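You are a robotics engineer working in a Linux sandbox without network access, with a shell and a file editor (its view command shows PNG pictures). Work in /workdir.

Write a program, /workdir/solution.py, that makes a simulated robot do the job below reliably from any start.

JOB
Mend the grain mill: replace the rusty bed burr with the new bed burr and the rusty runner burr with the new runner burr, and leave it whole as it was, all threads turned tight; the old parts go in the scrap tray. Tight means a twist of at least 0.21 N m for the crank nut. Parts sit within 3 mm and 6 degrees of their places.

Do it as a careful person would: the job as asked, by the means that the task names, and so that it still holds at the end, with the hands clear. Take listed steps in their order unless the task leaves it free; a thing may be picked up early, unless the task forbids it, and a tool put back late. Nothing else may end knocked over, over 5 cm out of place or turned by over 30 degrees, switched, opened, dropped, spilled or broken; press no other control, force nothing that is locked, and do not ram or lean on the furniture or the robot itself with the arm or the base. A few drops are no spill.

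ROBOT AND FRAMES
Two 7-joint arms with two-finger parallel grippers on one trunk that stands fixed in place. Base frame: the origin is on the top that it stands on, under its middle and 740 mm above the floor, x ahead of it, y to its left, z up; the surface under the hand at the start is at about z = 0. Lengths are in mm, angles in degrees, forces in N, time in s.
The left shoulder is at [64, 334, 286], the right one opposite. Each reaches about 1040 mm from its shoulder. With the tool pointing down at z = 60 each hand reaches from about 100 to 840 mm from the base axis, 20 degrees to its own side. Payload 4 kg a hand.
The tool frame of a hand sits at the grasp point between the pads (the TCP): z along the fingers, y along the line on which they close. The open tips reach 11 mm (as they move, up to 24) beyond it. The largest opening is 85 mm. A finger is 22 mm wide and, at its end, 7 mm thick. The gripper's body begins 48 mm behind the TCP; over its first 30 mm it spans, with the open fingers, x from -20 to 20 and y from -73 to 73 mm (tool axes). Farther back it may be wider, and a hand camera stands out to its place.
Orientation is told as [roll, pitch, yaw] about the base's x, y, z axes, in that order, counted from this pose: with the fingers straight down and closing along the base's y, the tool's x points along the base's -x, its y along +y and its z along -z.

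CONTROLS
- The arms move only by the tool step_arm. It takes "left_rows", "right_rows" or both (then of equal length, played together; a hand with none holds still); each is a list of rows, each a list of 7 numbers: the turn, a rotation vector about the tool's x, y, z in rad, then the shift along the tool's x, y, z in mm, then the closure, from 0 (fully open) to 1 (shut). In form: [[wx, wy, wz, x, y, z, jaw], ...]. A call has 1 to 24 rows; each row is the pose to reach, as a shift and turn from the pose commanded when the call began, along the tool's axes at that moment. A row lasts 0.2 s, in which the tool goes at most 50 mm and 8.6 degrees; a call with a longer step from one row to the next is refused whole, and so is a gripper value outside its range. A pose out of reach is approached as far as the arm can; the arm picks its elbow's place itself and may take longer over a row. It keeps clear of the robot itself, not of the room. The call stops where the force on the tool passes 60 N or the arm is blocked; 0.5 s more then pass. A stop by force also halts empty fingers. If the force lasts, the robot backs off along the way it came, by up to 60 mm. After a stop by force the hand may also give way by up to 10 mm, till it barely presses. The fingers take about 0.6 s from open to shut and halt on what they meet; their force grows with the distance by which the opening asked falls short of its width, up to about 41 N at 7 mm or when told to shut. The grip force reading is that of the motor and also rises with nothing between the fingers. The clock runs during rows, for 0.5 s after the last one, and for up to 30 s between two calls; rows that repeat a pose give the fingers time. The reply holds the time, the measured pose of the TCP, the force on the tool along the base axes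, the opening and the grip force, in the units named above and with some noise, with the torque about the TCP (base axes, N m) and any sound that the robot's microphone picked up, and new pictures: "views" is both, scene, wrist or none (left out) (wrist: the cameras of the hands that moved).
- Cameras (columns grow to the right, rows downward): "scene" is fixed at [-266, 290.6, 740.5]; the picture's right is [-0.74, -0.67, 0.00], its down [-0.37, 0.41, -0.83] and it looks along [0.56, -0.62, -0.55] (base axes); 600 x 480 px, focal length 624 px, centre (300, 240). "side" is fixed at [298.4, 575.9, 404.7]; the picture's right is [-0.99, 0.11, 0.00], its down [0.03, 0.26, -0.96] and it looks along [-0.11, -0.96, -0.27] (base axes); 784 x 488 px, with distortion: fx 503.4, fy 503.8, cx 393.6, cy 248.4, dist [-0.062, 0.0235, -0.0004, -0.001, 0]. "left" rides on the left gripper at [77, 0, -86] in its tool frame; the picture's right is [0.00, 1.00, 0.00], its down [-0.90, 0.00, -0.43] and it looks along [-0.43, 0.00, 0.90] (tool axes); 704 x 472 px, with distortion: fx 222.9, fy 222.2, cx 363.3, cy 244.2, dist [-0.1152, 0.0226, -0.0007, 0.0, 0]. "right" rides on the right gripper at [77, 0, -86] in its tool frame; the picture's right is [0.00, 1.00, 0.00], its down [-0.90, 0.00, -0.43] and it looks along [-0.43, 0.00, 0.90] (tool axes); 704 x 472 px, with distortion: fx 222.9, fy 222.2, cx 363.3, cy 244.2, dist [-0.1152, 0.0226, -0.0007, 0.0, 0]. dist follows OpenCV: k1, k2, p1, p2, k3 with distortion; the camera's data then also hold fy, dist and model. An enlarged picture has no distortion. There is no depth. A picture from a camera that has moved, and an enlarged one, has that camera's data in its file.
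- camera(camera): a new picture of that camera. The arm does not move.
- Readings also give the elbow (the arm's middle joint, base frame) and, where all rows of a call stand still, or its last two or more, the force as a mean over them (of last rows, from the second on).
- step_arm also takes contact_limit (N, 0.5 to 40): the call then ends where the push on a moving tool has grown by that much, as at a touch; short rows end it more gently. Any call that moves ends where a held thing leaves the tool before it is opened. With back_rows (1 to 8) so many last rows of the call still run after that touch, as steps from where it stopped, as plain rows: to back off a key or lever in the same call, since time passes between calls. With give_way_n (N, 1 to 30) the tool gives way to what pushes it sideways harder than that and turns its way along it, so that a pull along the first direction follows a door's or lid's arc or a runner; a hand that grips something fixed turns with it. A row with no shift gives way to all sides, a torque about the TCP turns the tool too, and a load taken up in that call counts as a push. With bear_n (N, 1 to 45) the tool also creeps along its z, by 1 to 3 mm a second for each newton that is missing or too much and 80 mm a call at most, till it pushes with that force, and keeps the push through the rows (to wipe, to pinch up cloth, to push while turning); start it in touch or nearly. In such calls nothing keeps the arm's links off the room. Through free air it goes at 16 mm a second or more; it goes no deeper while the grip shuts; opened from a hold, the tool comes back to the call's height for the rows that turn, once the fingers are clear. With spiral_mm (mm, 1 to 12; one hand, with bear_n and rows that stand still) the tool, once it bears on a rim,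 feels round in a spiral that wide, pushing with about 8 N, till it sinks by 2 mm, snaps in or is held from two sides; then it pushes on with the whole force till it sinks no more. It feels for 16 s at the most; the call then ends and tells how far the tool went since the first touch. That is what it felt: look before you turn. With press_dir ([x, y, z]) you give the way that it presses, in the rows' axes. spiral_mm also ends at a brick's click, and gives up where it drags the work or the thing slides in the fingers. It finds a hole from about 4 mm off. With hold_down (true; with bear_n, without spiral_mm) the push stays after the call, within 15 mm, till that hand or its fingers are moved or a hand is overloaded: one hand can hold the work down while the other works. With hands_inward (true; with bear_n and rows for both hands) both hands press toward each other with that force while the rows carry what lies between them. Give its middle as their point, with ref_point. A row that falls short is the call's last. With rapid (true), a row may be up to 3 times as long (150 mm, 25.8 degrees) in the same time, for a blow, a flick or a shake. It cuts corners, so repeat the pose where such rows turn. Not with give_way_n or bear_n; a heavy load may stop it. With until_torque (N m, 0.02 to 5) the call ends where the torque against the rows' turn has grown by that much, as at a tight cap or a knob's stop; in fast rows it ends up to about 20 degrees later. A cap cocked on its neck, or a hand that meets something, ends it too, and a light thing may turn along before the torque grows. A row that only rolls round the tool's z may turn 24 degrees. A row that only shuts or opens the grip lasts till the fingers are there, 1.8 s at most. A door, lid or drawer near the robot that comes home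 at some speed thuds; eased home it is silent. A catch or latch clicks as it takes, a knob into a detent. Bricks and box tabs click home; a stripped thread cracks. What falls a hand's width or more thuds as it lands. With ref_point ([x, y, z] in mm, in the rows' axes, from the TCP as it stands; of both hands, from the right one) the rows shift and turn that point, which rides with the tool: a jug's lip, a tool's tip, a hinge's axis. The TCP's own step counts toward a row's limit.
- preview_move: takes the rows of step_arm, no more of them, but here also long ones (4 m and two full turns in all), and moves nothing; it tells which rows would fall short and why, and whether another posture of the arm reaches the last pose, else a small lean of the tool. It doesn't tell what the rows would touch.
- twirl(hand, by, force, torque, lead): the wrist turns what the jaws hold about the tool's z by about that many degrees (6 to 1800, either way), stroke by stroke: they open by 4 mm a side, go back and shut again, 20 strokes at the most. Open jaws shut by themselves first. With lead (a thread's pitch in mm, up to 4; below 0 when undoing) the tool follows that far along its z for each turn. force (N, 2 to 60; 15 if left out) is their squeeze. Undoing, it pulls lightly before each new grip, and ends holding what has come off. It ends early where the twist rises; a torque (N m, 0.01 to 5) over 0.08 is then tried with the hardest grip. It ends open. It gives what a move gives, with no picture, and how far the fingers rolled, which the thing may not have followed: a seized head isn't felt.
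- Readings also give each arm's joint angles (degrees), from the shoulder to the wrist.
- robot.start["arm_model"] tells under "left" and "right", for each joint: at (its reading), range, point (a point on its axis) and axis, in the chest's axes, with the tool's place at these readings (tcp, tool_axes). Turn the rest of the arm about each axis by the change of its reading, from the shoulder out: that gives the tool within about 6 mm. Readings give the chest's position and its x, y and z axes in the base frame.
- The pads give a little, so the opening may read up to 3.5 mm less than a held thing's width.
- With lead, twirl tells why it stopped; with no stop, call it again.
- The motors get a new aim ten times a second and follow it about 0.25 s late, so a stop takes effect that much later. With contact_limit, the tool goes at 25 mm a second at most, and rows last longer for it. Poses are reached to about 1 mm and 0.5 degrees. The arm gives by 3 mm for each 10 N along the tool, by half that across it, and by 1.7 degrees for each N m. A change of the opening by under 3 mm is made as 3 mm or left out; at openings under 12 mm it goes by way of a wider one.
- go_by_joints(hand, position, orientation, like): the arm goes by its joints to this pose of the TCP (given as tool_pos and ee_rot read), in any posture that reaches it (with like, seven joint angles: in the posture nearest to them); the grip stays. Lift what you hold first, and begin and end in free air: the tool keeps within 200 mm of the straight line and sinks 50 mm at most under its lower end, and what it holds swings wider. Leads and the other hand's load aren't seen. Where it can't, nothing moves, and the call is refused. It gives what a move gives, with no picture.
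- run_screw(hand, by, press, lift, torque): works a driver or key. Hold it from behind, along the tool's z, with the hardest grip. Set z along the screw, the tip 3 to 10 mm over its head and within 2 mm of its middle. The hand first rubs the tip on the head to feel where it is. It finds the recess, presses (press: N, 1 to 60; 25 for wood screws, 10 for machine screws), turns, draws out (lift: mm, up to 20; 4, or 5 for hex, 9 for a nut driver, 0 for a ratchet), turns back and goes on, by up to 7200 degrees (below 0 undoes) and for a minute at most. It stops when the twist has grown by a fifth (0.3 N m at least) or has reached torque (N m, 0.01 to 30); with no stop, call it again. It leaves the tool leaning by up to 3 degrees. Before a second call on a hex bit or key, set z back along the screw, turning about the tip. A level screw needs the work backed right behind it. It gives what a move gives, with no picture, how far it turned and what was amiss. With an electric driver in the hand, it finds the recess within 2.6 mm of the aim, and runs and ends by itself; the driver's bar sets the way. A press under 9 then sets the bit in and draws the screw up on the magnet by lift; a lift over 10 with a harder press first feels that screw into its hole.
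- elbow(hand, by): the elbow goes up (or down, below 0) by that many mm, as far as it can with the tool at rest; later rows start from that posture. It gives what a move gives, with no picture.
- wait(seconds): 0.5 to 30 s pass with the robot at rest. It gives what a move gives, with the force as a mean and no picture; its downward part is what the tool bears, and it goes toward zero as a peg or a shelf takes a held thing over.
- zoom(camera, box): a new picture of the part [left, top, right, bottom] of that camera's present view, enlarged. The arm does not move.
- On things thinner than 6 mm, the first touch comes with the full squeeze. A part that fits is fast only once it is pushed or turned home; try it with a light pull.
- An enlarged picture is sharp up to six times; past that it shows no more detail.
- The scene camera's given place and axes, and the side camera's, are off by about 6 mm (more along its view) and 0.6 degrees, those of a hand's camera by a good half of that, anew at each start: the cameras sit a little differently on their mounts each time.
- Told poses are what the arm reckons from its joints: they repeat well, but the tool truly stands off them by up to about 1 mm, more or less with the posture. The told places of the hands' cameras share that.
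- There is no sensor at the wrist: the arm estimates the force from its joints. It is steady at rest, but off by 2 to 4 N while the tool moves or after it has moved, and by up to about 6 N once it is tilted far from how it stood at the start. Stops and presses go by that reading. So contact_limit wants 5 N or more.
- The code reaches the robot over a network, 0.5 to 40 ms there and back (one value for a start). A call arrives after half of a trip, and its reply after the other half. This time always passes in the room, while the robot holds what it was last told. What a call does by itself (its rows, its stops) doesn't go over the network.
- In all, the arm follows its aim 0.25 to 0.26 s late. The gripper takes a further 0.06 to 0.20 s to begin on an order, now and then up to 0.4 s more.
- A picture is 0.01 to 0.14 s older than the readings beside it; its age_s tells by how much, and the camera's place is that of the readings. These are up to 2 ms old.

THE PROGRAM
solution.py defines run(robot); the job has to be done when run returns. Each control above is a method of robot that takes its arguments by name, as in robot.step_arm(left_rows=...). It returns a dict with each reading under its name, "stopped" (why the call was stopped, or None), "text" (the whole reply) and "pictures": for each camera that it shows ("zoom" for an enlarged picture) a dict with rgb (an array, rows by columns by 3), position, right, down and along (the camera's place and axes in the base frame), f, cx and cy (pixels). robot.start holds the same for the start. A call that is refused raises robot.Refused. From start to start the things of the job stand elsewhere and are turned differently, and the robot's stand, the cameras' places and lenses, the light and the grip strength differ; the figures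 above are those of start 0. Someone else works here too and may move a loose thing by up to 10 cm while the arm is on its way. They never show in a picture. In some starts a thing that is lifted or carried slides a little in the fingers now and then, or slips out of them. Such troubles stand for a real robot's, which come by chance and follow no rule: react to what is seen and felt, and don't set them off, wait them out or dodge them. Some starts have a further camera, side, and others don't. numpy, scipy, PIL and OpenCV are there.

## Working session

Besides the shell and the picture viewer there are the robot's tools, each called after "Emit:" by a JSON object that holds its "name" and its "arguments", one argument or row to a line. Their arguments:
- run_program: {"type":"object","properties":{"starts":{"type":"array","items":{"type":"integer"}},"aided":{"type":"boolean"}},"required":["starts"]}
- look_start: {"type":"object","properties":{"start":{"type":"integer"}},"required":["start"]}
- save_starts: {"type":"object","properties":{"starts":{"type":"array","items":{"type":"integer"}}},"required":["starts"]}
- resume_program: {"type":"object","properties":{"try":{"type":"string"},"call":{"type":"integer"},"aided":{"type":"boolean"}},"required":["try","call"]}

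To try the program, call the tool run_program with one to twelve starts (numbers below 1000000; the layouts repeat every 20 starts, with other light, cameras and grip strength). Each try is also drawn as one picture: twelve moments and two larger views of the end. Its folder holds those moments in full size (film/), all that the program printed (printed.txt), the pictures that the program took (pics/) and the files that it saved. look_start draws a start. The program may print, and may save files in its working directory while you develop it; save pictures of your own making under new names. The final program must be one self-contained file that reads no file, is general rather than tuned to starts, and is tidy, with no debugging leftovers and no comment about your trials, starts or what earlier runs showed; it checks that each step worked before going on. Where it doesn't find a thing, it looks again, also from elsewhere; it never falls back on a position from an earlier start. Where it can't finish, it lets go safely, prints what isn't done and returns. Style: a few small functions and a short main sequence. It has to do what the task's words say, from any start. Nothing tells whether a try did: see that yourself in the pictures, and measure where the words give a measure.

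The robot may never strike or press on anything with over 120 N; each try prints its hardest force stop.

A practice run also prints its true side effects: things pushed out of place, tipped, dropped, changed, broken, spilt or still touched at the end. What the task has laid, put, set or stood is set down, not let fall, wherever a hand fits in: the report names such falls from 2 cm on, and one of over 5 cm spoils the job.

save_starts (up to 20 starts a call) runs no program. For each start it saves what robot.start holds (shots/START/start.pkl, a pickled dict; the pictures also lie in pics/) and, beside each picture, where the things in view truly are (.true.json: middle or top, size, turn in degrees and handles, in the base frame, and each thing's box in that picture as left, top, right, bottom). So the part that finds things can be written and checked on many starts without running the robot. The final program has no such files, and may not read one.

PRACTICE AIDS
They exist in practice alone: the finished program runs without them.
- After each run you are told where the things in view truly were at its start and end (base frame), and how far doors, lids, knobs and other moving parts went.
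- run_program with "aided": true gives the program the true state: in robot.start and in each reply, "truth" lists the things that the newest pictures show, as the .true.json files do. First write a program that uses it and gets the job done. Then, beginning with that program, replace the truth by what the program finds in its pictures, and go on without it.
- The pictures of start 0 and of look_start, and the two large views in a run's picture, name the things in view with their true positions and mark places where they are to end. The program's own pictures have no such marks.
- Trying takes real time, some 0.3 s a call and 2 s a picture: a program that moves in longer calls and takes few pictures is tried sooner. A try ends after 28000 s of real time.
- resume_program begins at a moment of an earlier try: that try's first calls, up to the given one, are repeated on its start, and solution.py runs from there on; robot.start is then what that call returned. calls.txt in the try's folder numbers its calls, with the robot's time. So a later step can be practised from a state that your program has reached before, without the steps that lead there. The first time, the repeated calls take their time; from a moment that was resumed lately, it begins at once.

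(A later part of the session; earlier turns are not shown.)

```bash
cd /workdir && wc -l src/*.py && cat src/a_base.py src/a_dev.py src/b_vision.py src/c_fit.py
```

```text
   80 src/a_base.py
   46 src/a_dev.py
   87 src/b_vision.py
   62 src/c_fit.py
  134 src/d_parts.py
  127 src/e_arm.py
  188 src/f_bench.py
  299 src/g_handle.py
  199 src/h_job.py
 1222 total
"""Mend the grain mill: swap both rusty burrs for the new ones and put it together again.

Lengths are in mm and angles in degrees, in the base frame. A pose is a 4 x 4 matrix. A part's
frame lies at the middle of its underside. A hand's heading is the way that its camera stands
out, and its tilt is how far the fingers point that way.
"""
from dataclasses import dataclass, field, replace
from itertools import product

import cv2
import numpy as np
from scipy.optimize import least_squares
from scipy.spatial.transform import Rotation

UP = np.array([0.0, 0.0, 1.0])
TIP_Z = 189.0      # top of the spindle
PLATE_Z = 81.0     # top of the mill's box
CELL = 2.5         # of the table maps
GRID_X, GRID_Y = np.meshgrid(np.arange(-100, 760, CELL), np.arange(-680, 680, CELL))


class Failed(Exception):
    """A step that cannot be finished."""


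class Lost(Failed):
    """The part has left the fingers."""


# ---------------------------------------------------------------- geometry

def wrap(angle, period=360):
    return (angle + period / 2) % period - period / 2


def unit(heading):
    return np.array([np.cos(np.radians(heading)), np.sin(np.radians(heading)), 0.0])


def bearing(vector):
    return np.degrees(np.arctan2(vector[1], vector[0]))


def pose(position, yaw=0.0, pitch=0.0, roll=0.0):
    matrix = np.eye(4)
    matrix[:3, :3] = Rotation.from_euler("xyz", [roll, pitch, yaw], degrees=True).as_matrix()
    matrix[:3, 3] = position
    return matrix


def tool_pose(position, heading, tilt=0.0, roll=0.0):
    return pose(position, heading + 180, tilt, roll) @ np.diag([-1.0, 1.0, -1.0, 1.0])


def tool_angles(tool):
    """Heading, tilt and roll of a tool pose."""
    roll, tilt, yaw = Rotation.from_matrix(tool[:3, :3] * [-1, 1, -1]).as_euler("xyz", degrees=True)
    return yaw + 180, tilt, roll


def shifted(matrix, by):
    return pose(by) @ matrix


def apply(matrix, points):
    return points @ matrix[:3, :3].T + matrix[:3, 3]


def yaw_of(matrix):
    return bearing(matrix[:3, 0])


def lean_of(matrix):
    return np.degrees(np.arccos(np.clip(matrix[2, 2], -1, 1)))


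def gap(a, b):
    """Level distance between two poses."""
    return np.linalg.norm(a[:2, 3] - b[:2, 3])

import time, pickle
_T0 = time.time(); _LOG = open("log.txt", "w"); _TRUTH = {}; _N = [0, 0]; _LAST = [None]
def LOG(*a): print(*a, file=_LOG, flush=True)
def P(m): return "(%.1f %.1f %.1f y%.1f l%.1f)" % (*m[:3, 3], yaw_of(m), lean_of(m))
def LOGCALL(arm, control, a):
    r = arm.reading; g = lambda k: r[arm.side + "_" + k]; _N[0] += 1
    opt = " ".join(f"{k}={v}" for k, v in a.items() if k in ("contact_limit", "bear_n", "spiral_mm", "until_torque", "give_way_n"))
    ex = " | ".join(l for l in r["text"].split("\n") if not l.startswith(("left_", "right_", "chest", "t:", "left joints", "right joints", "stopped")))
    n = len(a.get(arm.side + "_rows", []))
    LOG("  #%d [%d] t%.1f" % (_N[0], time.time() - _T0, r["t"]), arm.side[0], control[:5], n, opt, "p", g("tool_pos"), "r", g("ee_rot"), "F", g("contact_force"), "Tz", g("wrist_torque")[2], "w", g("grip_width"), "gf", g("finger_force"), "q", [int(v) for v in g("joint angles")], (r["stopped"] or "")[:90], ex[:300])
def LOGPIC(arm, r):
    _N[0] += 1; _LAST[0] = r.get("truth")
    for t in r.get("truth") or []:
        if t and "centre" in t: _TRUTH[t["name"]] = t
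def TRUE(part):
    t = _TRUTH.pop({"hopper": "mill hopper", "crank": "mill crank"}.get(part.name, part.name), None)
    if not t: return ""
    c = np.array(t["centre"], float) - [0, 0, part.height / 2]
    if part.name == "crank": c -= 41 * unit(t["yaw"])
    return "TRUE (%.1f %.1f %.1f y%.0f l%.0f)" % (*c, t["yaw"], t["tilt"])
def SAVE(n, a): cv2.imwrite(n, a.astype(np.uint8) * 255)
def OVER(view, outline, where, text, guess, arm):
    pickle.dump(dict(picture={k: v for k, v in view.picture.items() if k != "rgb"}, mount=arm.mount, guess=guess, found=where, text=text, tool=arm.tool, hold=arm.hold if arm.part else None, truth=_LAST[0]), open("s%03d.pkl" % _N[0], "wb"))
    im = view.rgb[:, :, ::-1].copy(); _N[1] += 1
    for u in view.project(apply(where, outline[:, :3])): cv2.circle(im, tuple(int(x) for x in np.round(np.clip(u, -99, 9999) * 16)), 20, (255, 255, 0), -1, cv2.LINE_AA, 4)
    cv2.putText(im, "#%d %s" % (_N[0], text), (5, im.shape[0] - 10), 0, 0.8, (255, 255, 255), 2)
    cv2.imwrite("o%03d.jpg" % _N[0], im)
    LOG("      pic #%d" % _N[0], "mount", np.round(view.position - view.picture["position"], 2).tolist())
def EXTRA(arm):
    for cam in (arm.side, "scene"):
        r = arm.robot.camera(camera=cam); LOGPIC(arm, r)
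    LOG("EXTRA #%d" % _N[0], [(n, t["centre"], t["yaw"], t["tilt"]) for n, t in _TRUTH.items() if n.split()[0] in ("mill", "new", "rusty", "crank")])
def STAGE(bench, action, part):
    LOG("=====", action.__name__, part.name, "after call", _N[0], "t", bench.left.reading["t"])
    state = dict(mill=bench.mill, tray=bench.tray, bare=bench.bare, others=bench.others, mount=bench.left.mount, parts=[(p.pose, p.yaw) for p in bench.parts])
    pickle.dump(state, open("state_%s_%s.pkl" % (action.__name__, part.name.replace(" ", "_")), "wb"))
def EXTRAS(bench, arm, part):
    EXTRA(arm); name = {"hopper": "mill hopper", "crank": "mill crank"}.get(part.name, part.name)
    here, part.pose = part.pose, bench.seat(part)
    hover(bench, arm, here); EXTRA(arm)
    if name in _TRUTH:
        c = np.array(_TRUTH[name]["centre"], float); LOG("DROPPED", part.name, _TRUTH[name]); hover(bench, arm, pose(c))
        for d in (0, 70):
            if d: arm.move(shifted(arm.tool, d * arm.tool[:3, 1]))
            arm.look(); LOG("  wide #%d" % _N[0]); arm.zoom(c[None], 70); LOG("  zoom #%d" % _N[0])
    part.pose = here
# ---------------------------------------------------------------- pictures

def ramp(value, low, high):
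    return np.clip((value - low) / (high - low), 0, 1)


def colour_maps(rgb):
    """How much each pixel looks like each material, from 0 to 1."""
    red, green, blue = np.log(rgb.astype(np.float32) + 6).transpose(2, 0, 1)
    u, v, light = red - green, green - blue, rgb.max(2).astype(np.float32)
    grey = ramp(u + v, 0.45, 0.3) * ramp(u, -0.25, -0.15)
    wood = ramp(u + v, 0.3, 0.45) * ramp(u, 0.66, 0.56) * ramp(v / np.maximum(u, 0.01), 0.7, 0.9)
    wood *= ramp(v / np.maximum(u, 0.01), 3.4, 2.8) * ramp(light, 20, 35)
    return {"wood": wood, "steel": grey * ramp(light, 25, 45), "paper": grey * ramp(light, 110, 150),
            "green": ramp(u, -0.12, -0.25), "black": ramp(light, 60, 35),
            "brass": ramp(v, 0.7, 0.9) * ramp(u, 0.6, 0.5), "rust": ramp(u, 0.55, 0.7) * ramp(light, 40, 60)}


class View:
    """A picture with its camera; mount is that camera's error as a shift and a turn."""

    def __init__(self, picture, mount=np.zeros(6)):
        self.picture, self.rgb, self.colours = picture, picture["rgb"], None
        axes = np.array([picture[key] for key in ("right", "down", "along")], float).T
        self.position = picture["position"] + axes @ mount[:3]
        self.axes = axes @ Rotation.from_rotvec(np.radians(mount[3:])).as_matrix()

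    def project(self, points):
        local = (points - self.position) @ self.axes
        flat = local[..., :2] / np.maximum(local[..., 2:], 1e-3)
        if self.picture.get("dist") is not None:
            k1, k2 = self.picture["dist"][:2]
            r2 = np.minimum((flat ** 2).sum(-1, keepdims=True), 9)
            flat = flat * (1 + k1 * r2 + k2 * r2 ** 2)
        focal = [self.picture["f"], self.picture.get("fy", self.picture["f"])]
        return flat * focal + [self.picture["cx"], self.picture["cy"]]

    def scale(self, point):
        """Pixels to the mm at a point."""
        return self.picture["f"] / ((point - self.position) @ self.axes[:, 2])

    def sample(self, image, pixels):
        return cv2.remap(image, np.clip(pixels, -9, 9999).astype(np.float32), None, cv2.INTER_LINEAR)

    def shows(self, colour, points):
        """How much a 2-D array of points looks like a material."""
        self.colours = self.colours or colour_maps(self.rgb)
        return self.sample(self.colours[colour], self.project(points))

    def plane(self, colour, z):
        return self.shows(colour, np.dstack([GRID_X, GRID_Y, np.full_like(GRID_X, z)]))


def ring(inner, outer):
    return lambda x, y: (np.hypot(x, y) >= inner) & (np.hypot(x, y) <= outer)


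def strip(x0, x1, y0, y1):
    return lambda x, y: (x >= x0) & (x <= x1) & (abs(y) >= y0) & (abs(y) <= y1)


def match(views, marks, yaws=(0,), allowed=True, agree=1):
    """Best place on the table for marks (material, height, shape, weight): its score and pose.

    The score of a place is the mean over the `agree` views that show it best.
    """
    every = np.s_[::2, ::2] if len(yaws) * len(views) > 40 else np.s_[:, :]
    planes = [[view.plane(colour, z)[every].copy() for colour, z, _, _ in marks] for view in views]
    x, y = (grid[every] for grid in np.meshgrid(*[np.arange(-104, 105) * CELL] * 2))
    allowed, best = np.broadcast_to(allowed, GRID_X.shape)[every], (-np.inf, None)
    for yaw in yaws:
        c, s, _ = unit(yaw)
        masks = [shape(c * x + s * y, c * y - s * x) for _, _, shape, _ in marks]
        used = np.maximum(abs(x), abs(y)) <= np.maximum(abs(x), abs(y))[np.any(masks, 0)].max()
        kernels = [mask[used].reshape(used.any(0).sum(), -1) * mark[3] / mask.sum() for mask, mark in zip(masks, marks)]
        scores = [sum(cv2.filter2D(plane, -1, kernel, borderType=cv2.BORDER_CONSTANT)
                      for plane, kernel in zip(maps, kernels)) for maps in planes]
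        score = np.where(allowed, np.sort(scores, 0)[-agree:].mean(0), -1)
        at = np.unravel_index(score.argmax(), score.shape)
        if score[at] > best[0]:
            best = (float(score[at]), pose([GRID_X[every][at], GRID_Y[every][at], 0], yaw))
    return best


def around(place, radius):
    return np.hypot(GRID_X - place[0, 3], GRID_Y - place[1, 3]) < radius

# ---------------------------------------------------------------- fitting outlines

def circle(radius, z, x=0.0, lower=False, count=40):
    """Rows of point, tangent and outward normal; a lower rim shows only on its near side."""
    out = np.array([unit(a) for a in np.arange(count) * 360 / count])
    return np.hstack([out * radius + [x, 0, z], np.cross(UP, out), out * lower])


def line(start, end, count=10):
    way = np.subtract(end, start)
    return np.array([[*(start + way * k), *(way / np.linalg.norm(way)), 0, 0, 0]
                     for k in np.linspace(0.08, 0.92, count)])


def box(length, width, z, count=10):
    corners = np.array([[1, 1, 1], [-1, 1, 1], [-1, -1, 1], [1, -1, 1]]) * [length / 2, width / 2, z]
    return np.vstack([line(corners[i - 1], corners[i], count) for i in range(4)])


def edge_meter(view, outline, guess, blur):
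    """A function that tells how well the outline lies on the picture's edges, for many poses."""
    sigma = max(blur * view.scale(guess[:3, 3]), 0.8)
    image = cv2.GaussianBlur(np.log(view.rgb.astype(np.float32) + 25), (0, 0), sigma)
    gx, gy = (cv2.Sobel(image, -1, *d, scale=sigma / 8) for d in ((1, 0), (0, 1)))
    tensor = np.dstack([(gx * gx).sum(2), (gx * gy).sum(2), (gy * gy).sum(2)])
    facing = ((view.position - apply(guess, outline[:, :3])) * (outline[:, 6:] @ guess[:3, :3].T)).sum(1)
    outline = outline[facing >= 0]

    def meter(poses):
        points = np.einsum("kij,nj->kni", poses[:, :3, :3], outline[:, :3]) + poses[:, None, :3, 3]
        pixels = view.project(points)
        way = view.project(points + np.einsum("kij,nj->kni", poses[:, :3, :3], outline[:, 3:6])) - pixels
        tx, ty = (way / (np.linalg.norm(way, axis=2, keepdims=True) + 1e-9)).transpose(2, 0, 1)
        xx, xy, yy = view.sample(tensor, pixels).transpose(2, 0, 1)
        across = np.sqrt(np.maximum(ty * ty * xx - 2 * tx * ty * xy + tx * tx * yy, 0))
        along = np.sqrt(np.maximum(tx * tx * xx + 2 * tx * ty * xy + ty * ty * yy, 0))
        return (np.maximum(across - along, 0) / (across + 0.08)).mean(1)
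    return meter


def varied(guess, changes):
    """The guess shifted (first three columns) and turned about its origin (last three)."""
    changes = np.atleast_2d(changes)
    poses = np.tile(guess, (len(changes), 1, 1))
    poses[:, :3, :3] = Rotation.from_rotvec(np.radians(changes[:, 3:])).as_matrix() @ guess[:3, :3]
    poses[:, :3, 3] += changes[:, :3]
    return poses


def fit(view, outline, guess, span=10.0, turn=0.0):
    """Lay an outline on the picture, within span and turn of the guess: its score and pose."""
    rough = max(span / 12, 0.3)
    for blur, reach, swing in ((rough, span, turn), (0.4, 1.5 * rough, turn), (0.18, 0.5, min(turn, 3)),
                               (0.18, 0.12, min(turn, 0.6))):
        meter = edge_meter(view, outline, guess, blur)
        steps = np.linspace(-reach, reach, 25 if reach == span else 9)
        yaws = np.linspace(-swing, swing, 31 if swing > 3 else 9 if swing else 1)
        poses = varied(guess, [[x, y, 0, 0, 0, yaw] for x in steps for y in steps for yaw in yaws])
        scores = np.concatenate([meter(some) for some in np.array_split(poses, len(poses) // 2000 + 1)])
        guess = poses[scores.argmax()]
    return float(scores.max()), guess
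```

```bash
cd /workdir && cat src/d_parts.py src/e_arm.py src/f_bench.py
```

```text
# ---------------------------------------------------------------- the things

@dataclass(eq=False)
class Handle:
    """An upright cylinder of a part that the fingers can take."""
    width: float
    tip_z: float        # height of the fingertips over its foot
    foot: np.ndarray = field(default_factory=lambda: np.eye(4))
    headings: tuple = tuple(range(0, 360, 10))

    def grips(self, tilts):
        """Tool poses on it, in the part's frame."""
        found, tip = [], finger_reach(self.width)
        for tilt, heading in product(tilts, self.headings):
            tool = tool_pose([0, 0, 0], heading, tilt)
            on_axis = apply(tool, np.array([-tilt / 9, 0, tip - max(abs(tilt) - 27, 0) / 9]))
            lowest = apply(tool, np.array([[-11, 0, tip], [11, 0, tip]]))[:, 2].min()
            found.append(self.foot @ shifted(tool, [-on_axis[0], -on_axis[1], self.tip_z - lowest]))
        return np.array(found)


@dataclass(eq=False)
class Part:
    name: str
    seat_z: float       # height of its underside in the mill
    handles: list       # the first is the one to mount it by
    tilts: tuple        # of the hand that mounts it; a tilt lets the spindle pass the palm
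    period: float       # the turn after which it looks the same, 0 if it is round
    solids: list        # upright prisms: x, half length, radius, height
    outline: np.ndarray
    marks: list
    pose: np.ndarray = None
    yaw: float = 0.0    # of its seat

    @property
    def height(self):
        return max(solid[3] for solid in self.solids)

    @property
    def radius(self):
        return self.solids[0][2]


def disc_marks(colour):
    return [(colour, 12, ring(15, 27), 1), (colour, 4, ring(34, 44), -1)]


def bed_burr(name, colour):
    outline = np.vstack([circle(28.8, 12), circle(29, 0, lower=True), box(18.5, 18.5, 12)])
    return Part(name, 92, [Handle(58, 1.2)], (27,), 90, [(0, 0, 29, 12)], outline, disc_marks(colour))


def runner_burr(name, colour):
    outline = np.vstack([circle(28.6, 12), circle(10, 58, count=20), box(14, 14, 68), circle(4.4, 68, count=20)])
    return Part(name, 104, [Handle(20, 27)], (38, 20, 0), 90, [(0, 0, 29, 12), (0, 0, 10, 68)], outline, disc_marks(colour))


def mill_hopper():
    outline = np.vstack([circle(28.5, 77), circle(25.7, 77), circle(39, 0, lower=True)])
    marks = [("green", 77, ring(22, 28), 0.5), ("green", 30, ring(26, 35), 0.5), ("green", 0, ring(75, 90), -1)]
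    return Part("hopper", PLATE_Z, [Handle(57, 58)], (0,), 0, [(0, 0, 39, 77)], outline, marks)


def mill_crank():
    outline = np.vstack([circle(15, 12), box(14.5, 14.5, 12), line([18, 8, 7], [70, 6.5, 7]),
                         line([18, -8, 7], [70, -6.5, 7])])
    marks = [("black", 12, ring(9, 14), 0.5), ("black", 7, strip(18, 62, 0, 5), 0.5),
             ("black", 0, strip(25, 62, 14, 24), -1)]
    handles = [Handle(30, 2, headings=(-10, 0, 10)), Handle(30, 2, headings=(165, 180, 195)),
               Handle(22, 14, pose([85, 0, 0]))]
    return Part("crank", 162, handles, (0,), 360, [(0, 0, 15, 12), (45, 40, 8, 8), (85, 0, 11, 40)], outline, marks)


def crank_nut():
    outline = np.vstack([circle(4.3, 15), circle(14.3, 15)])
    marks = [("brass", 15, ring(6, 13), 1), ("brass", 5, ring(22, 30), -1)]
    return Part("crank nut", 174, [Handle(29, 3.5)], (0,), 0, [(0, 0, 14.5, 15)], outline, marks)


def frame(length, width, band):
    return lambda x, y: strip(-length - band, length + band, 0, width + band)(x, y) & ~strip(-length, length, 0, width)(x, y)


TIP = np.vstack([circle(3, 0), circle(4, -1, count=20)])
MILL_MARKS = [("green", PLATE_Z, strip(-58, 58, 0, 58), 0.7), ("green", PLATE_Z, frame(68, 68, 20), -0.4),
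              ("brass", TIP_Z, ring(5, 12), 0.3)]
TRAY_MARKS = [("steel", 10, strip(-88, 88, 0, 48), 0.7), ("steel", 15, frame(106, 66, 16), -0.7),
              ("wood", 10, strip(-88, 88, 0, 48), -0.3), ("wood", 15, frame(106, 66, 16), 0.3)]
LEAFLET_MARKS = [("paper", 8, strip(4, 16, 0, 205), 0.5), ("paper", 45, strip(30, 36, 0, 205), 0.2),
                 ("wood", 0, strip(-22, -6, 0, 205), 0.3), ("paper", 0, strip(-22, -6, 0, 205), -0.3),
                 ("paper", 8, strip(4, 16, 220, 250), -0.3), ("paper", 45, strip(30, 36, 220, 250), -0.2)]

# Obstacles are upright prisms with rounded corners: x, y, half length, half width, radius, height.
MILL_SOLIDS = [(0, 0, 64, 64, 0, PLATE_Z), (0, 0, 80, 80, 0, 18)]
SPINDLE_SOLIDS = [(0, 0, 0, 0, 33, 104), (0, 0, 0, 0, 4, TIP_Z)]
TRAY_SOLIDS = [(0, 59, 100, 0, 2, 22), (0, -59, 100, 0, 2, 22), (99, 0, 0, 60, 2, 22), (-99, 0, 0, 60, 2, 22)]
LEAFLET_SOLIDS = [(100 + 9 * k, 0, 100 - 9 * k, 212, 0, 25 * k + 18) for k in range(11)]
TRUNK_SOLIDS = [(60, 330, 0, 0, 50, 999), (60, -330, 0, 0, 50, 999), (0, 0, 0, 0, 48, 110), (-20, 0, 90, 35, 0, 130),
                (-60, 0, 65, 0, 22, 200), (-80, 0, 65, 0, 22, 300), (-100, 0, 65, 0, 22, 999)]


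def placed(where, solids):
    """Solids in the base frame: x, y, half length, half width, radius, top, yaw."""
    return [(*apply(where, np.array([x, y, 0.0]))[:2], a, b, radius, where[2, 3] + height, yaw_of(where))
            for x, y, a, b, radius, height in solids]


def beside(points, obstacles):
    """Level distance from each point to each obstacle."""
    x, y, a, b, radius, _, yaw = np.array(obstacles, np.float32).T
    dx, dy = points[..., :1] - x, points[..., 1:2] - y
    c, s = np.cos(np.radians(yaw)), np.sin(np.radians(yaw))
    return np.hypot(np.maximum(abs(c * dx + s * dy) - a, 0), np.maximum(abs(c * dy - s * dx) - b, 0)) - radius


def clearance(tools, balls, obstacles):
    """Least room between the obstacles and balls (x, y, z, radius, half height) that ride with each tool pose."""
    points = (np.einsum("kij,nj->kni", tools[:, :3, :3], balls[:, :3]) + tools[:, None, :3, 3]).astype(np.float32)
    over = points[..., 2:] - balls[:, 4:] - np.array(obstacles)[:, 5]
    return np.maximum(beside(points, obstacles) - balls[:, 3:4], over).min((1, 2))


def finger_reach(width):
    return np.interp(width, [17, 29, 42, 59, 72, 85], [24.7, 24, 22.6, 19.6, 16, 11])


def hand_balls(width):
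    tip, half = finger_reach(width), width / 2
    balls = [(77, 0, -100, 28), (0, 0, -62, 20), (0, 0, -100, 42), (0, 0, -135, 42)]
    balls += [(0, 0, z, 48) for z in range(-170, -330, -38)]
    for side in (-1, 1):
        balls += [(x, side * (half + 4), tip - back, 4) for x in (-7, 7) for back in (4, 15, 27)]
        balls += [(0, side * (half + 12), tip - 42, 13), (0, side * (half / 2 + 32), -62, 20), (45, side * 20, -160, 32)]
    return np.array([(*ball, ball[3]) for ball in balls], float)
# ---------------------------------------------------------------- an arm

TIME_LIMIT = 1500.0
TIME_LIMIT = 800.0  # DEV


class Arm:
    def __init__(self, robot, side):
        self.robot, self.side, self.reading = robot, side, robot.start
        self.sign = 1 if side == "left" else -1
        self.shoulder = np.array([*robot.start["arm_model"][side]["point"][0][:2], 0]) + robot.start["chest position"]
        self.mount = np.zeros(6)
        self.opening = 85.0
        self.part, self.hold = None, None   # what it holds, and its pose in the tool frame
        self.width = 0.0                    # of that part between the fingers
        self.parked = False
        self.start_tool = self.tool

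    def read(self, name):
        return np.array(self.reading[f"{self.side}_{name}"], float)

    @property
    def tool(self):
        roll, tilt, yaw = self.read("ee_rot")
        return tool_pose(self.read("tool_pos"), yaw + 180, tilt, roll)

    def call(self, control, **arguments):
        """Run a control that moves the arm; tells whether it was stopped early."""
        if self.reading["t"] > TIME_LIMIT:
            raise TimeoutError("out of time")
        self.reading = getattr(self.robot, control)(**arguments)
        LOGCALL(self, control, arguments)  # DEV
        if self.part and self.read("grip_width") < self.width - 6:
            part, self.part = self.part, None
            raise Lost(f"the {part.name} slipped out of the fingers")
        return bool(self.reading["stopped"])

    def rows(self, tools):
        steps = np.linalg.inv(self.tool) @ np.array(tools)
        turns = Rotation.from_matrix(steps[:, :3, :3]).as_rotvec()
        return [[*map(float, turn), *map(float, step[:3, 3]), 1 - self.opening / 85] for turn, step in zip(turns, steps)]

    def step(self, rows, **options):
        return self.call("step_arm", **{f"{self.side}_rows": rows}, **options)

    def polar(self, tool):
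        heading, tilt, roll = tool_angles(tool)
        offset = tool[:3, 3] - self.shoulder
        return np.array([bearing(offset), np.hypot(*offset[:2]), tool[2, 3], wrap(heading - bearing(offset)), tilt, roll])

    def from_polar(self, azimuth, radius, z, turn=0.0, tilt=0.0, roll=0.0):
        return tool_pose(self.shoulder * [1, 1, 0] + radius * unit(azimuth) + z * UP, azimuth + turn, tilt, roll)

    def path(self, corners, stride, swing=7.6):
        """Poses through the corners, on arcs round the shoulder and never twisting the wrist past its back."""
        poses = []
        for start, end in zip(corners, corners[1:]):
            a, b = self.polar(start), self.polar(end)
            d = b - a
            length = np.linalg.norm([np.radians(d[0]) * max(a[1], b[1]), d[1], d[2]])
            count = int(max(length / stride, np.linalg.norm([d[0] + d[3], d[4], d[5]]) / swing)) + 1
            poses += [self.from_polar(*(a + d * k / count)) for k in range(1, count + 1)]
        return poses

    def move(self, *corners, stride=40.0, **options):
        """Go through the corners; tells whether the hand was stopped or fell short."""
        poses = self.path([self.tool, *[corner for corner in corners for _ in range(2)][:-1]], stride)
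        for first in range(0, len(poses), 22):
            some = poses[first:first + 22]
            if self.step(self.rows(some), **options) or np.linalg.norm((self.tool - some[-1])[:3, 3]) > 8:
                return True
        return False

    def settle(self, tool):
        """Take out what is left of the way to a pose."""
        if np.linalg.norm(self.tool[:3, 3] - tool[:3, 3]) > 1.3:
            self.move(tool, stride=10)

    def rise(self, by, stride=20.0):
        return self.move(shifted(self.tool, by * UP), stride=stride)

    def grip(self, opening):
        self.opening = float(np.clip(opening, 0, 85))
        self.step([[0, 0, 0, 0, 0, 0, 1 - self.opening / 85]] * 2)

    def reach(self, tools):
        """Margin of each tool pose to the ends of the arm's reach, to its easy turns and to the mast."""
        wrists = tools[:, :3, 3] - 309.5 * tools[:, :3, 2] - self.shoulder
        distance = np.linalg.norm(wrists, axis=1)
        turn = wrap(bearing(tools[:, :3, 0].T) - bearing(wrists.T))
        past_mast = np.where(-self.sign * wrists[:, 1] > 300, 45 + wrists[:, 0] * 330 / (abs(wrists[:, 1]) + 1), 99)
        level = np.minimum(400 * (0.42 - abs(tools[:, 2, 1])), 600 * (-0.12 - tools[:, 2, 2]))
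        return np.min([distance - 258, 716 - distance, 125 - abs(turn), past_mast, level], 0) / 2

    def can_follow(self, *corners):
        paths = (self.path([self.tool, *corners], stride, stride / 4) for stride in (120, 180, 270, 400, 999))
        rows = self.rows(next(path for path in paths if len(path) <= 24))
        try:
            answer = self.robot.preview_move(**{f"{self.side}_rows": rows})["text"]
        except self.robot.Refused as refusal:
            answer = str(refusal)
        LOGPIC(self, {}), LOG("preview", len(rows), answer[:300])  # DEV
        return "every row is in reach" in answer

    def unfold(self, azimuth, radius, z):
        """Go high over the table, with the elbow up and the wrist untwisted."""
        self.call("go_by_joints", hand=self.side, position=self.from_polar(azimuth, radius, z)[:3, 3].tolist(),
                  orientation=[0, 0, float(wrap(azimuth + 180))], like=[-self.sign * azimuth, 0, 0, 90, 0, 90, 0])

    def look(self):
        reply = self.robot.camera(camera=self.side)
        LOGPIC(self, reply)  # DEV
        return View(reply["pictures"][self.side], self.mount)

    def zoom(self, points, margin):
        """An enlarged picture of these points, or None if they are out of view."""
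        moved, lens = self.tool @ np.linalg.inv(self.start_tool), self.robot.start["pictures"][self.side]
        axes = {key: moved[:3, :3] @ lens[key] for key in ("right", "down", "along")}
        view = View({**lens, **axes, "position": apply(moved, np.array(lens["position"]))}, self.mount)
        pixels, pad = view.project(points), margin * view.scale(points.mean(0))
        low = np.maximum(pixels.min(0) - pad, 0)
        high = np.minimum(pixels.max(0) + pad, np.array(view.rgb.shape[1::-1]) - 1)
        if pad < 0 or (high - low).min() < 8:
            return None
        reply = self.robot.zoom(camera=self.side, box=[int(v) for v in (*low, *high)])
        LOGPIC(self, reply)  # DEV
        return View(reply["pictures"]["zoom"], self.mount)
# ---------------------------------------------------------------- the bench

@dataclass
class Bench:
    """What is known of the table and the things on it."""
    left: Arm
    right: Arm
    nut: Part = field(default_factory=crank_nut)
    crank: Part = field(default_factory=mill_crank)
    hopper: Part = field(default_factory=mill_hopper)
    old_runner: Part = field(default_factory=lambda: runner_burr("rusty runner burr", "rust"))
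    old_bed: Part = field(default_factory=lambda: bed_burr("rusty bed burr", "rust"))
    new_runner: Part = field(default_factory=lambda: runner_burr("new runner burr", "steel"))
    new_bed: Part = field(default_factory=lambda: bed_burr("new bed burr", "steel"))
    mill: np.ndarray = None
    tray: np.ndarray = None
    bare: np.ndarray = None                         # map of where the table is known to be free
    others: list = field(default_factory=list)      # obstacles that the job has no use for

    @property
    def parts(self):
        return [self.nut, self.crank, self.hopper, self.old_runner, self.old_bed, self.new_runner, self.new_bed]

    def seat(self, part):
        return pose(self.mill[:3, 3] + part.seat_z * UP, part.yaw)

    def on_spindle(self, where):
        return gap(where, self.mill) < 6

    def obstacles(self, but=None, stack=True):
        """All that a hand must clear; without stack, not what is on the spindle."""
        found = placed(np.eye(4), TRUNK_SOLIDS) + placed(self.mill, MILL_SOLIDS + SPINDLE_SOLIDS * stack) + self.others
        found += placed(self.tray, TRAY_SOLIDS) if self.tray is not None else []
        for part in self.parts:
            if part.pose is not None and part is not but and (stack or not self.on_spindle(part.pose)):
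                found += placed(part.pose, [(x, 0, a, 0, radius, height) for x, a, radius, height in part.solids])
        return found

    def comfort(self, arm, part, width, tools, where=None):
        """How well each tool pose suits taking or leaving a part, which may lie at where on the spindle."""
        balls = hand_balls(width + 16)
        room = clearance(tools, balls, self.obstacles(part, where is None or not self.on_spindle(where)))
        lowest = (tools[:, 2, :3] @ balls[:, :3].T - balls[:, 3]).min(1) + tools[:, 2, 3]
        margin = np.min([arm.reach(tools), arm.reach(pose(110 * UP) @ tools), room, 25 + 25 * lowest], 0)
        return np.minimum(margin, 25) + 0.05 * np.minimum(room, 60) + 0.03 * arm.reach(tools) - 8 * (tools[:, 2, 2] + 1)


def routes(bench, arm, target):
    """Ways to a pose, up, across and down, each with its room for the hand and what it holds; best first."""
    balls, start = hand_balls(arm.width if arm.part else arm.opening), arm.tool
    if arm.part:
        tipped = max(lean_of(end @ arm.hold) for end in (start, target)) > 20
        balls = np.vstack([balls, [(*apply(arm.hold, np.array([x, 0, z])), a + radius, radius * tipped)
                                   for x, a, radius, height in arm.part.solids for z in (0, height)]])
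    obstacles, found = bench.obstacles(arm.part), []
    if gap(start, target) > 80 or start[:3, 2] @ target[:3, 2] < 0.9:
        obstacles.append((0, 0, 999, 999, 0, 70, 0))    # keep above low things that were not noticed
    detour = [arm.from_polar(-50 * arm.sign, 450, 340, *arm.polar(end)[3:]) for end in (start, target)]
    for via, lifts in product(([], detour), sorted(product((0, 20, 50, 90, 140, 200, 270), repeat=2), key=sum)):
        first, last = (shifted(end, lift * UP) for end, lift in zip((start, target), lifts))
        poses = np.array(arm.path([first, first, *via, last], 20.0))
        room = min(clearance(poses, balls, obstacles).min(), 4 * arm.reach(poses).min() + 8, 20)
        found.append((room - sum(lifts) / 100 - len(via), room, [first] * (lifts[0] > 0) + via + [last] * (lifts[1] > 0)))
        if room == 20:
            break
    return [route[1:] for route in sorted(found, key=lambda route: -route[0])]


def travel(bench, arm, target):
    ways = routes(bench, arm, target)[:20:4]
    room, corners = next((way for way in ways if way[0] == 20 or arm.can_follow(*way[1], target)), ways[0])
    LOG("travel room %.0f via" % room, [round(c[2, 3]) for c in corners])  # DEV
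    arm.parked = False
    if arm.move(*corners, target, stride=30.0 if arm.part else 40.0):
        raise Failed(f"the {arm.side} arm was held up on its way")
    if abs(arm.read("joint angles")[2]) > 45:
        arm.call("elbow", hand=arm.side, by=250)


def park(bench, arm):
    if not arm.parked:
        travel(bench, arm, arm.from_polar(*PARKING[arm.side]))
        arm.parked = True


PARKING = {"left": (45, 300, 450), "right": (-95, 300, 450)}
LOOKOUTS = [(-45, 280, 420), (0, 330, 400), (-70, 480, 400), (-35, 480, 400)]


def find_mill(bench, views):
    for lookout in LOOKOUTS:
        bench.left.unfold(*lookout)
        views.append(bench.left.look())
        score, bench.mill = match(views, MILL_MARKS, range(-45, 45, 9), agree=2)
        LOG("mill %.2f" % score, P(bench.mill))  # DEV
        if score > 0.55:
            return
    raise Failed("the mill was not found")


def calibrate(bench, views):
    """Look at the spindle's tip from several sides to learn both its place and the camera's error."""
    arm, tip, seen = bench.left, pose(bench.mill[:3, 3] + TIP_Z * UP), []
    outline, ahead = np.vstack([TIP, circle(4.3, 0), circle(14.3, 0)]), bearing(tip[:3, 3] - arm.shoulder)
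    for turn, tilt, back, z in ((0, 0, 40, 330), (75, 0, 0, 250), (45, 30, 0, 270), (0, 0, 70, 250), (-75, 0, 0, 250)):
        travel(bench, arm, tool_pose(bench.mill[:3, 3] - back * unit(ahead + turn) + z * UP, ahead + turn, tilt))
        views.append(arm.look())
        view = arm.zoom(tip[None, :3, 3], 32)
        score, found = fit(view, outline, tip, 16)
        if score > 0.25:
            tip = fit(view, TIP, found, 1)[1]
            seen.append((view, view.project(tip[:3, 3])))
        LOG("cal %.2f" % score, P(tip))  # DEV
    if len(seen) < 4:
        raise Failed("the crank nut was not found on the mill")

    def misses(x):
        off = [(View(view.picture, x[:6]).project(x[6:]) - pixel) / view.scale(x[6:]) for view, pixel in seen]
        return np.concatenate([np.ravel(off) / 0.25, x[:3] / 3.5, x[3:6] / 0.35, [(x[8] - TIP_Z) / 0.7]])
    solved = least_squares(misses, np.r_[np.zeros(6), tip[:3, 3]], loss="soft_l1").x
    LOG("calib", np.round(solved, 2), np.round(misses(solved)[:-7] * .25, 2))  # DEV
    arm.mount, bench.mill[:2, 3] = solved[:6], solved[6:8]


def note_mill(bench, views):
    """Note how the mill and its crank are turned, to put all back that way."""
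    yaws = np.arange(-180, 180, 1.0)
    bars = np.array([[bench.mill[:3, 3] + r * unit(yaw) + 169 * UP for r in range(40, 70, 3)] for yaw in yaws])
    dark = sum(view.shows("black", bars).mean(1) for view in views)
    crank_yaw = bearing(sum(unit(yaw) for yaw in yaws[dark > 0.9 * dark.max()]))
    plates = [fit(views[0], box(*size, PLATE_Z, 20), bench.mill, 2, 12) for size in ((120, 128), (128, 120))]
    bench.mill = pose(bench.mill[:3, 3], yaw_of(max(plates, key=lambda plate: plate[0])[1]))
    LOG("crank yaw %.1f plate %.1f" % (crank_yaw, yaw_of(bench.mill)), [round(p[0], 2) for p in plates])  # DEV
    for part in bench.parts:
        part.yaw = yaw_of(bench.mill) if part in (bench.old_bed, bench.new_bed) else crank_yaw
        if part not in (bench.new_bed, bench.new_runner):
            part.pose = bench.seat(part)


def find_new_burrs(bench, views):
    """The two steel discs, told apart by a close look at one."""
    first = match(views, disc_marks("steel"), agree=3)
    second = match(views, disc_marks("steel"), allowed=~around(first[1], 50), agree=3)
    LOG("discs %.2f %.2f" % (first[0], second[0]), P(first[1]), P(second[1]))  # DEV
    burrs = [bench.new_bed, bench.new_runner]
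    hover(bench, bench.left, first[1])
    views.append(bench.left.look())
    fits = [sight(bench.left, burr, first[1], 12) for burr in burrs]
    if fits[1][0] > fits[0][0]:
        burrs.reverse(), fits.reverse()
    burrs[0].pose = fits[0][1]
    burrs[1].pose = second[1] if second[0] > 0.6 else None


def note_table(bench, views):
    """Find the tray, the leaflet, the new burrs and whatever else stands on the table."""
    score, tray = match(views, TRAY_MARKS, range(0, 180, 10), agree=2)
    bench.tray = tray if score > 0.75 else None
    LOG("tray %.2f" % score, P(tray))  # DEV
    score, leaflet = match(views, LEAFLET_MARKS, range(-30, 31, 3), agree=2)
    LOG("leaflet %.2f" % score, P(leaflet))  # DEV
    bench.others = placed(leaflet, LEAFLET_SOLIDS) if score > 0.5 else []
    find_new_burrs(bench, views)
    solid = [np.max([cv2.blur(view.plane("wood", z), (3, 3)) for view in views], 0) < 0.6 for z in (0, 25, 50, 75)]
    cells = np.dstack([GRID_X, GRID_Y])
    unknown = solid[0] & solid[1] & (beside(cells, bench.obstacles()).min(2) > 12)
    count, labels = cv2.connectedComponents(cv2.morphologyEx(unknown.astype(np.uint8), cv2.MORPH_OPEN, np.ones((7, 7))))
    for blob in (labels == k for k in range(1, count)):
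        middle, radius = cv2.minEnclosingCircle(cells[blob].astype(np.float32))
        if radius < 90 and solid[0][around(pose([*middle, 0]), radius + 25) & ~blob].mean() < 0.35:
            bench.others.append((*middle, 0, 0, radius, 25 * sum(level[blob].mean() > 0.3 for level in solid) + 10, 0))
            LOG("other", np.round(bench.others[-1]))  # DEV
    own = [around(part.pose, 45) for part in (bench.new_bed, bench.new_runner) if part.pose is not None]
    bench.bare = np.any([~solid[0], *own], 0)
    SAVE("bare.png", bench.bare)  # DEV


def survey(bench):
    start = bench.left.robot.start["pictures"]
    views = [View(start["right"]), View(start["left"])]
    bench.right.unfold(*PARKING["right"])
    bench.right.parked = True
    find_mill(bench, views)
    calibrate(bench, views)
    views[1:] = [View(view.picture, bench.left.mount) for view in views[1:]]
    note_mill(bench, views[-5:])
    note_table(bench, views)
```

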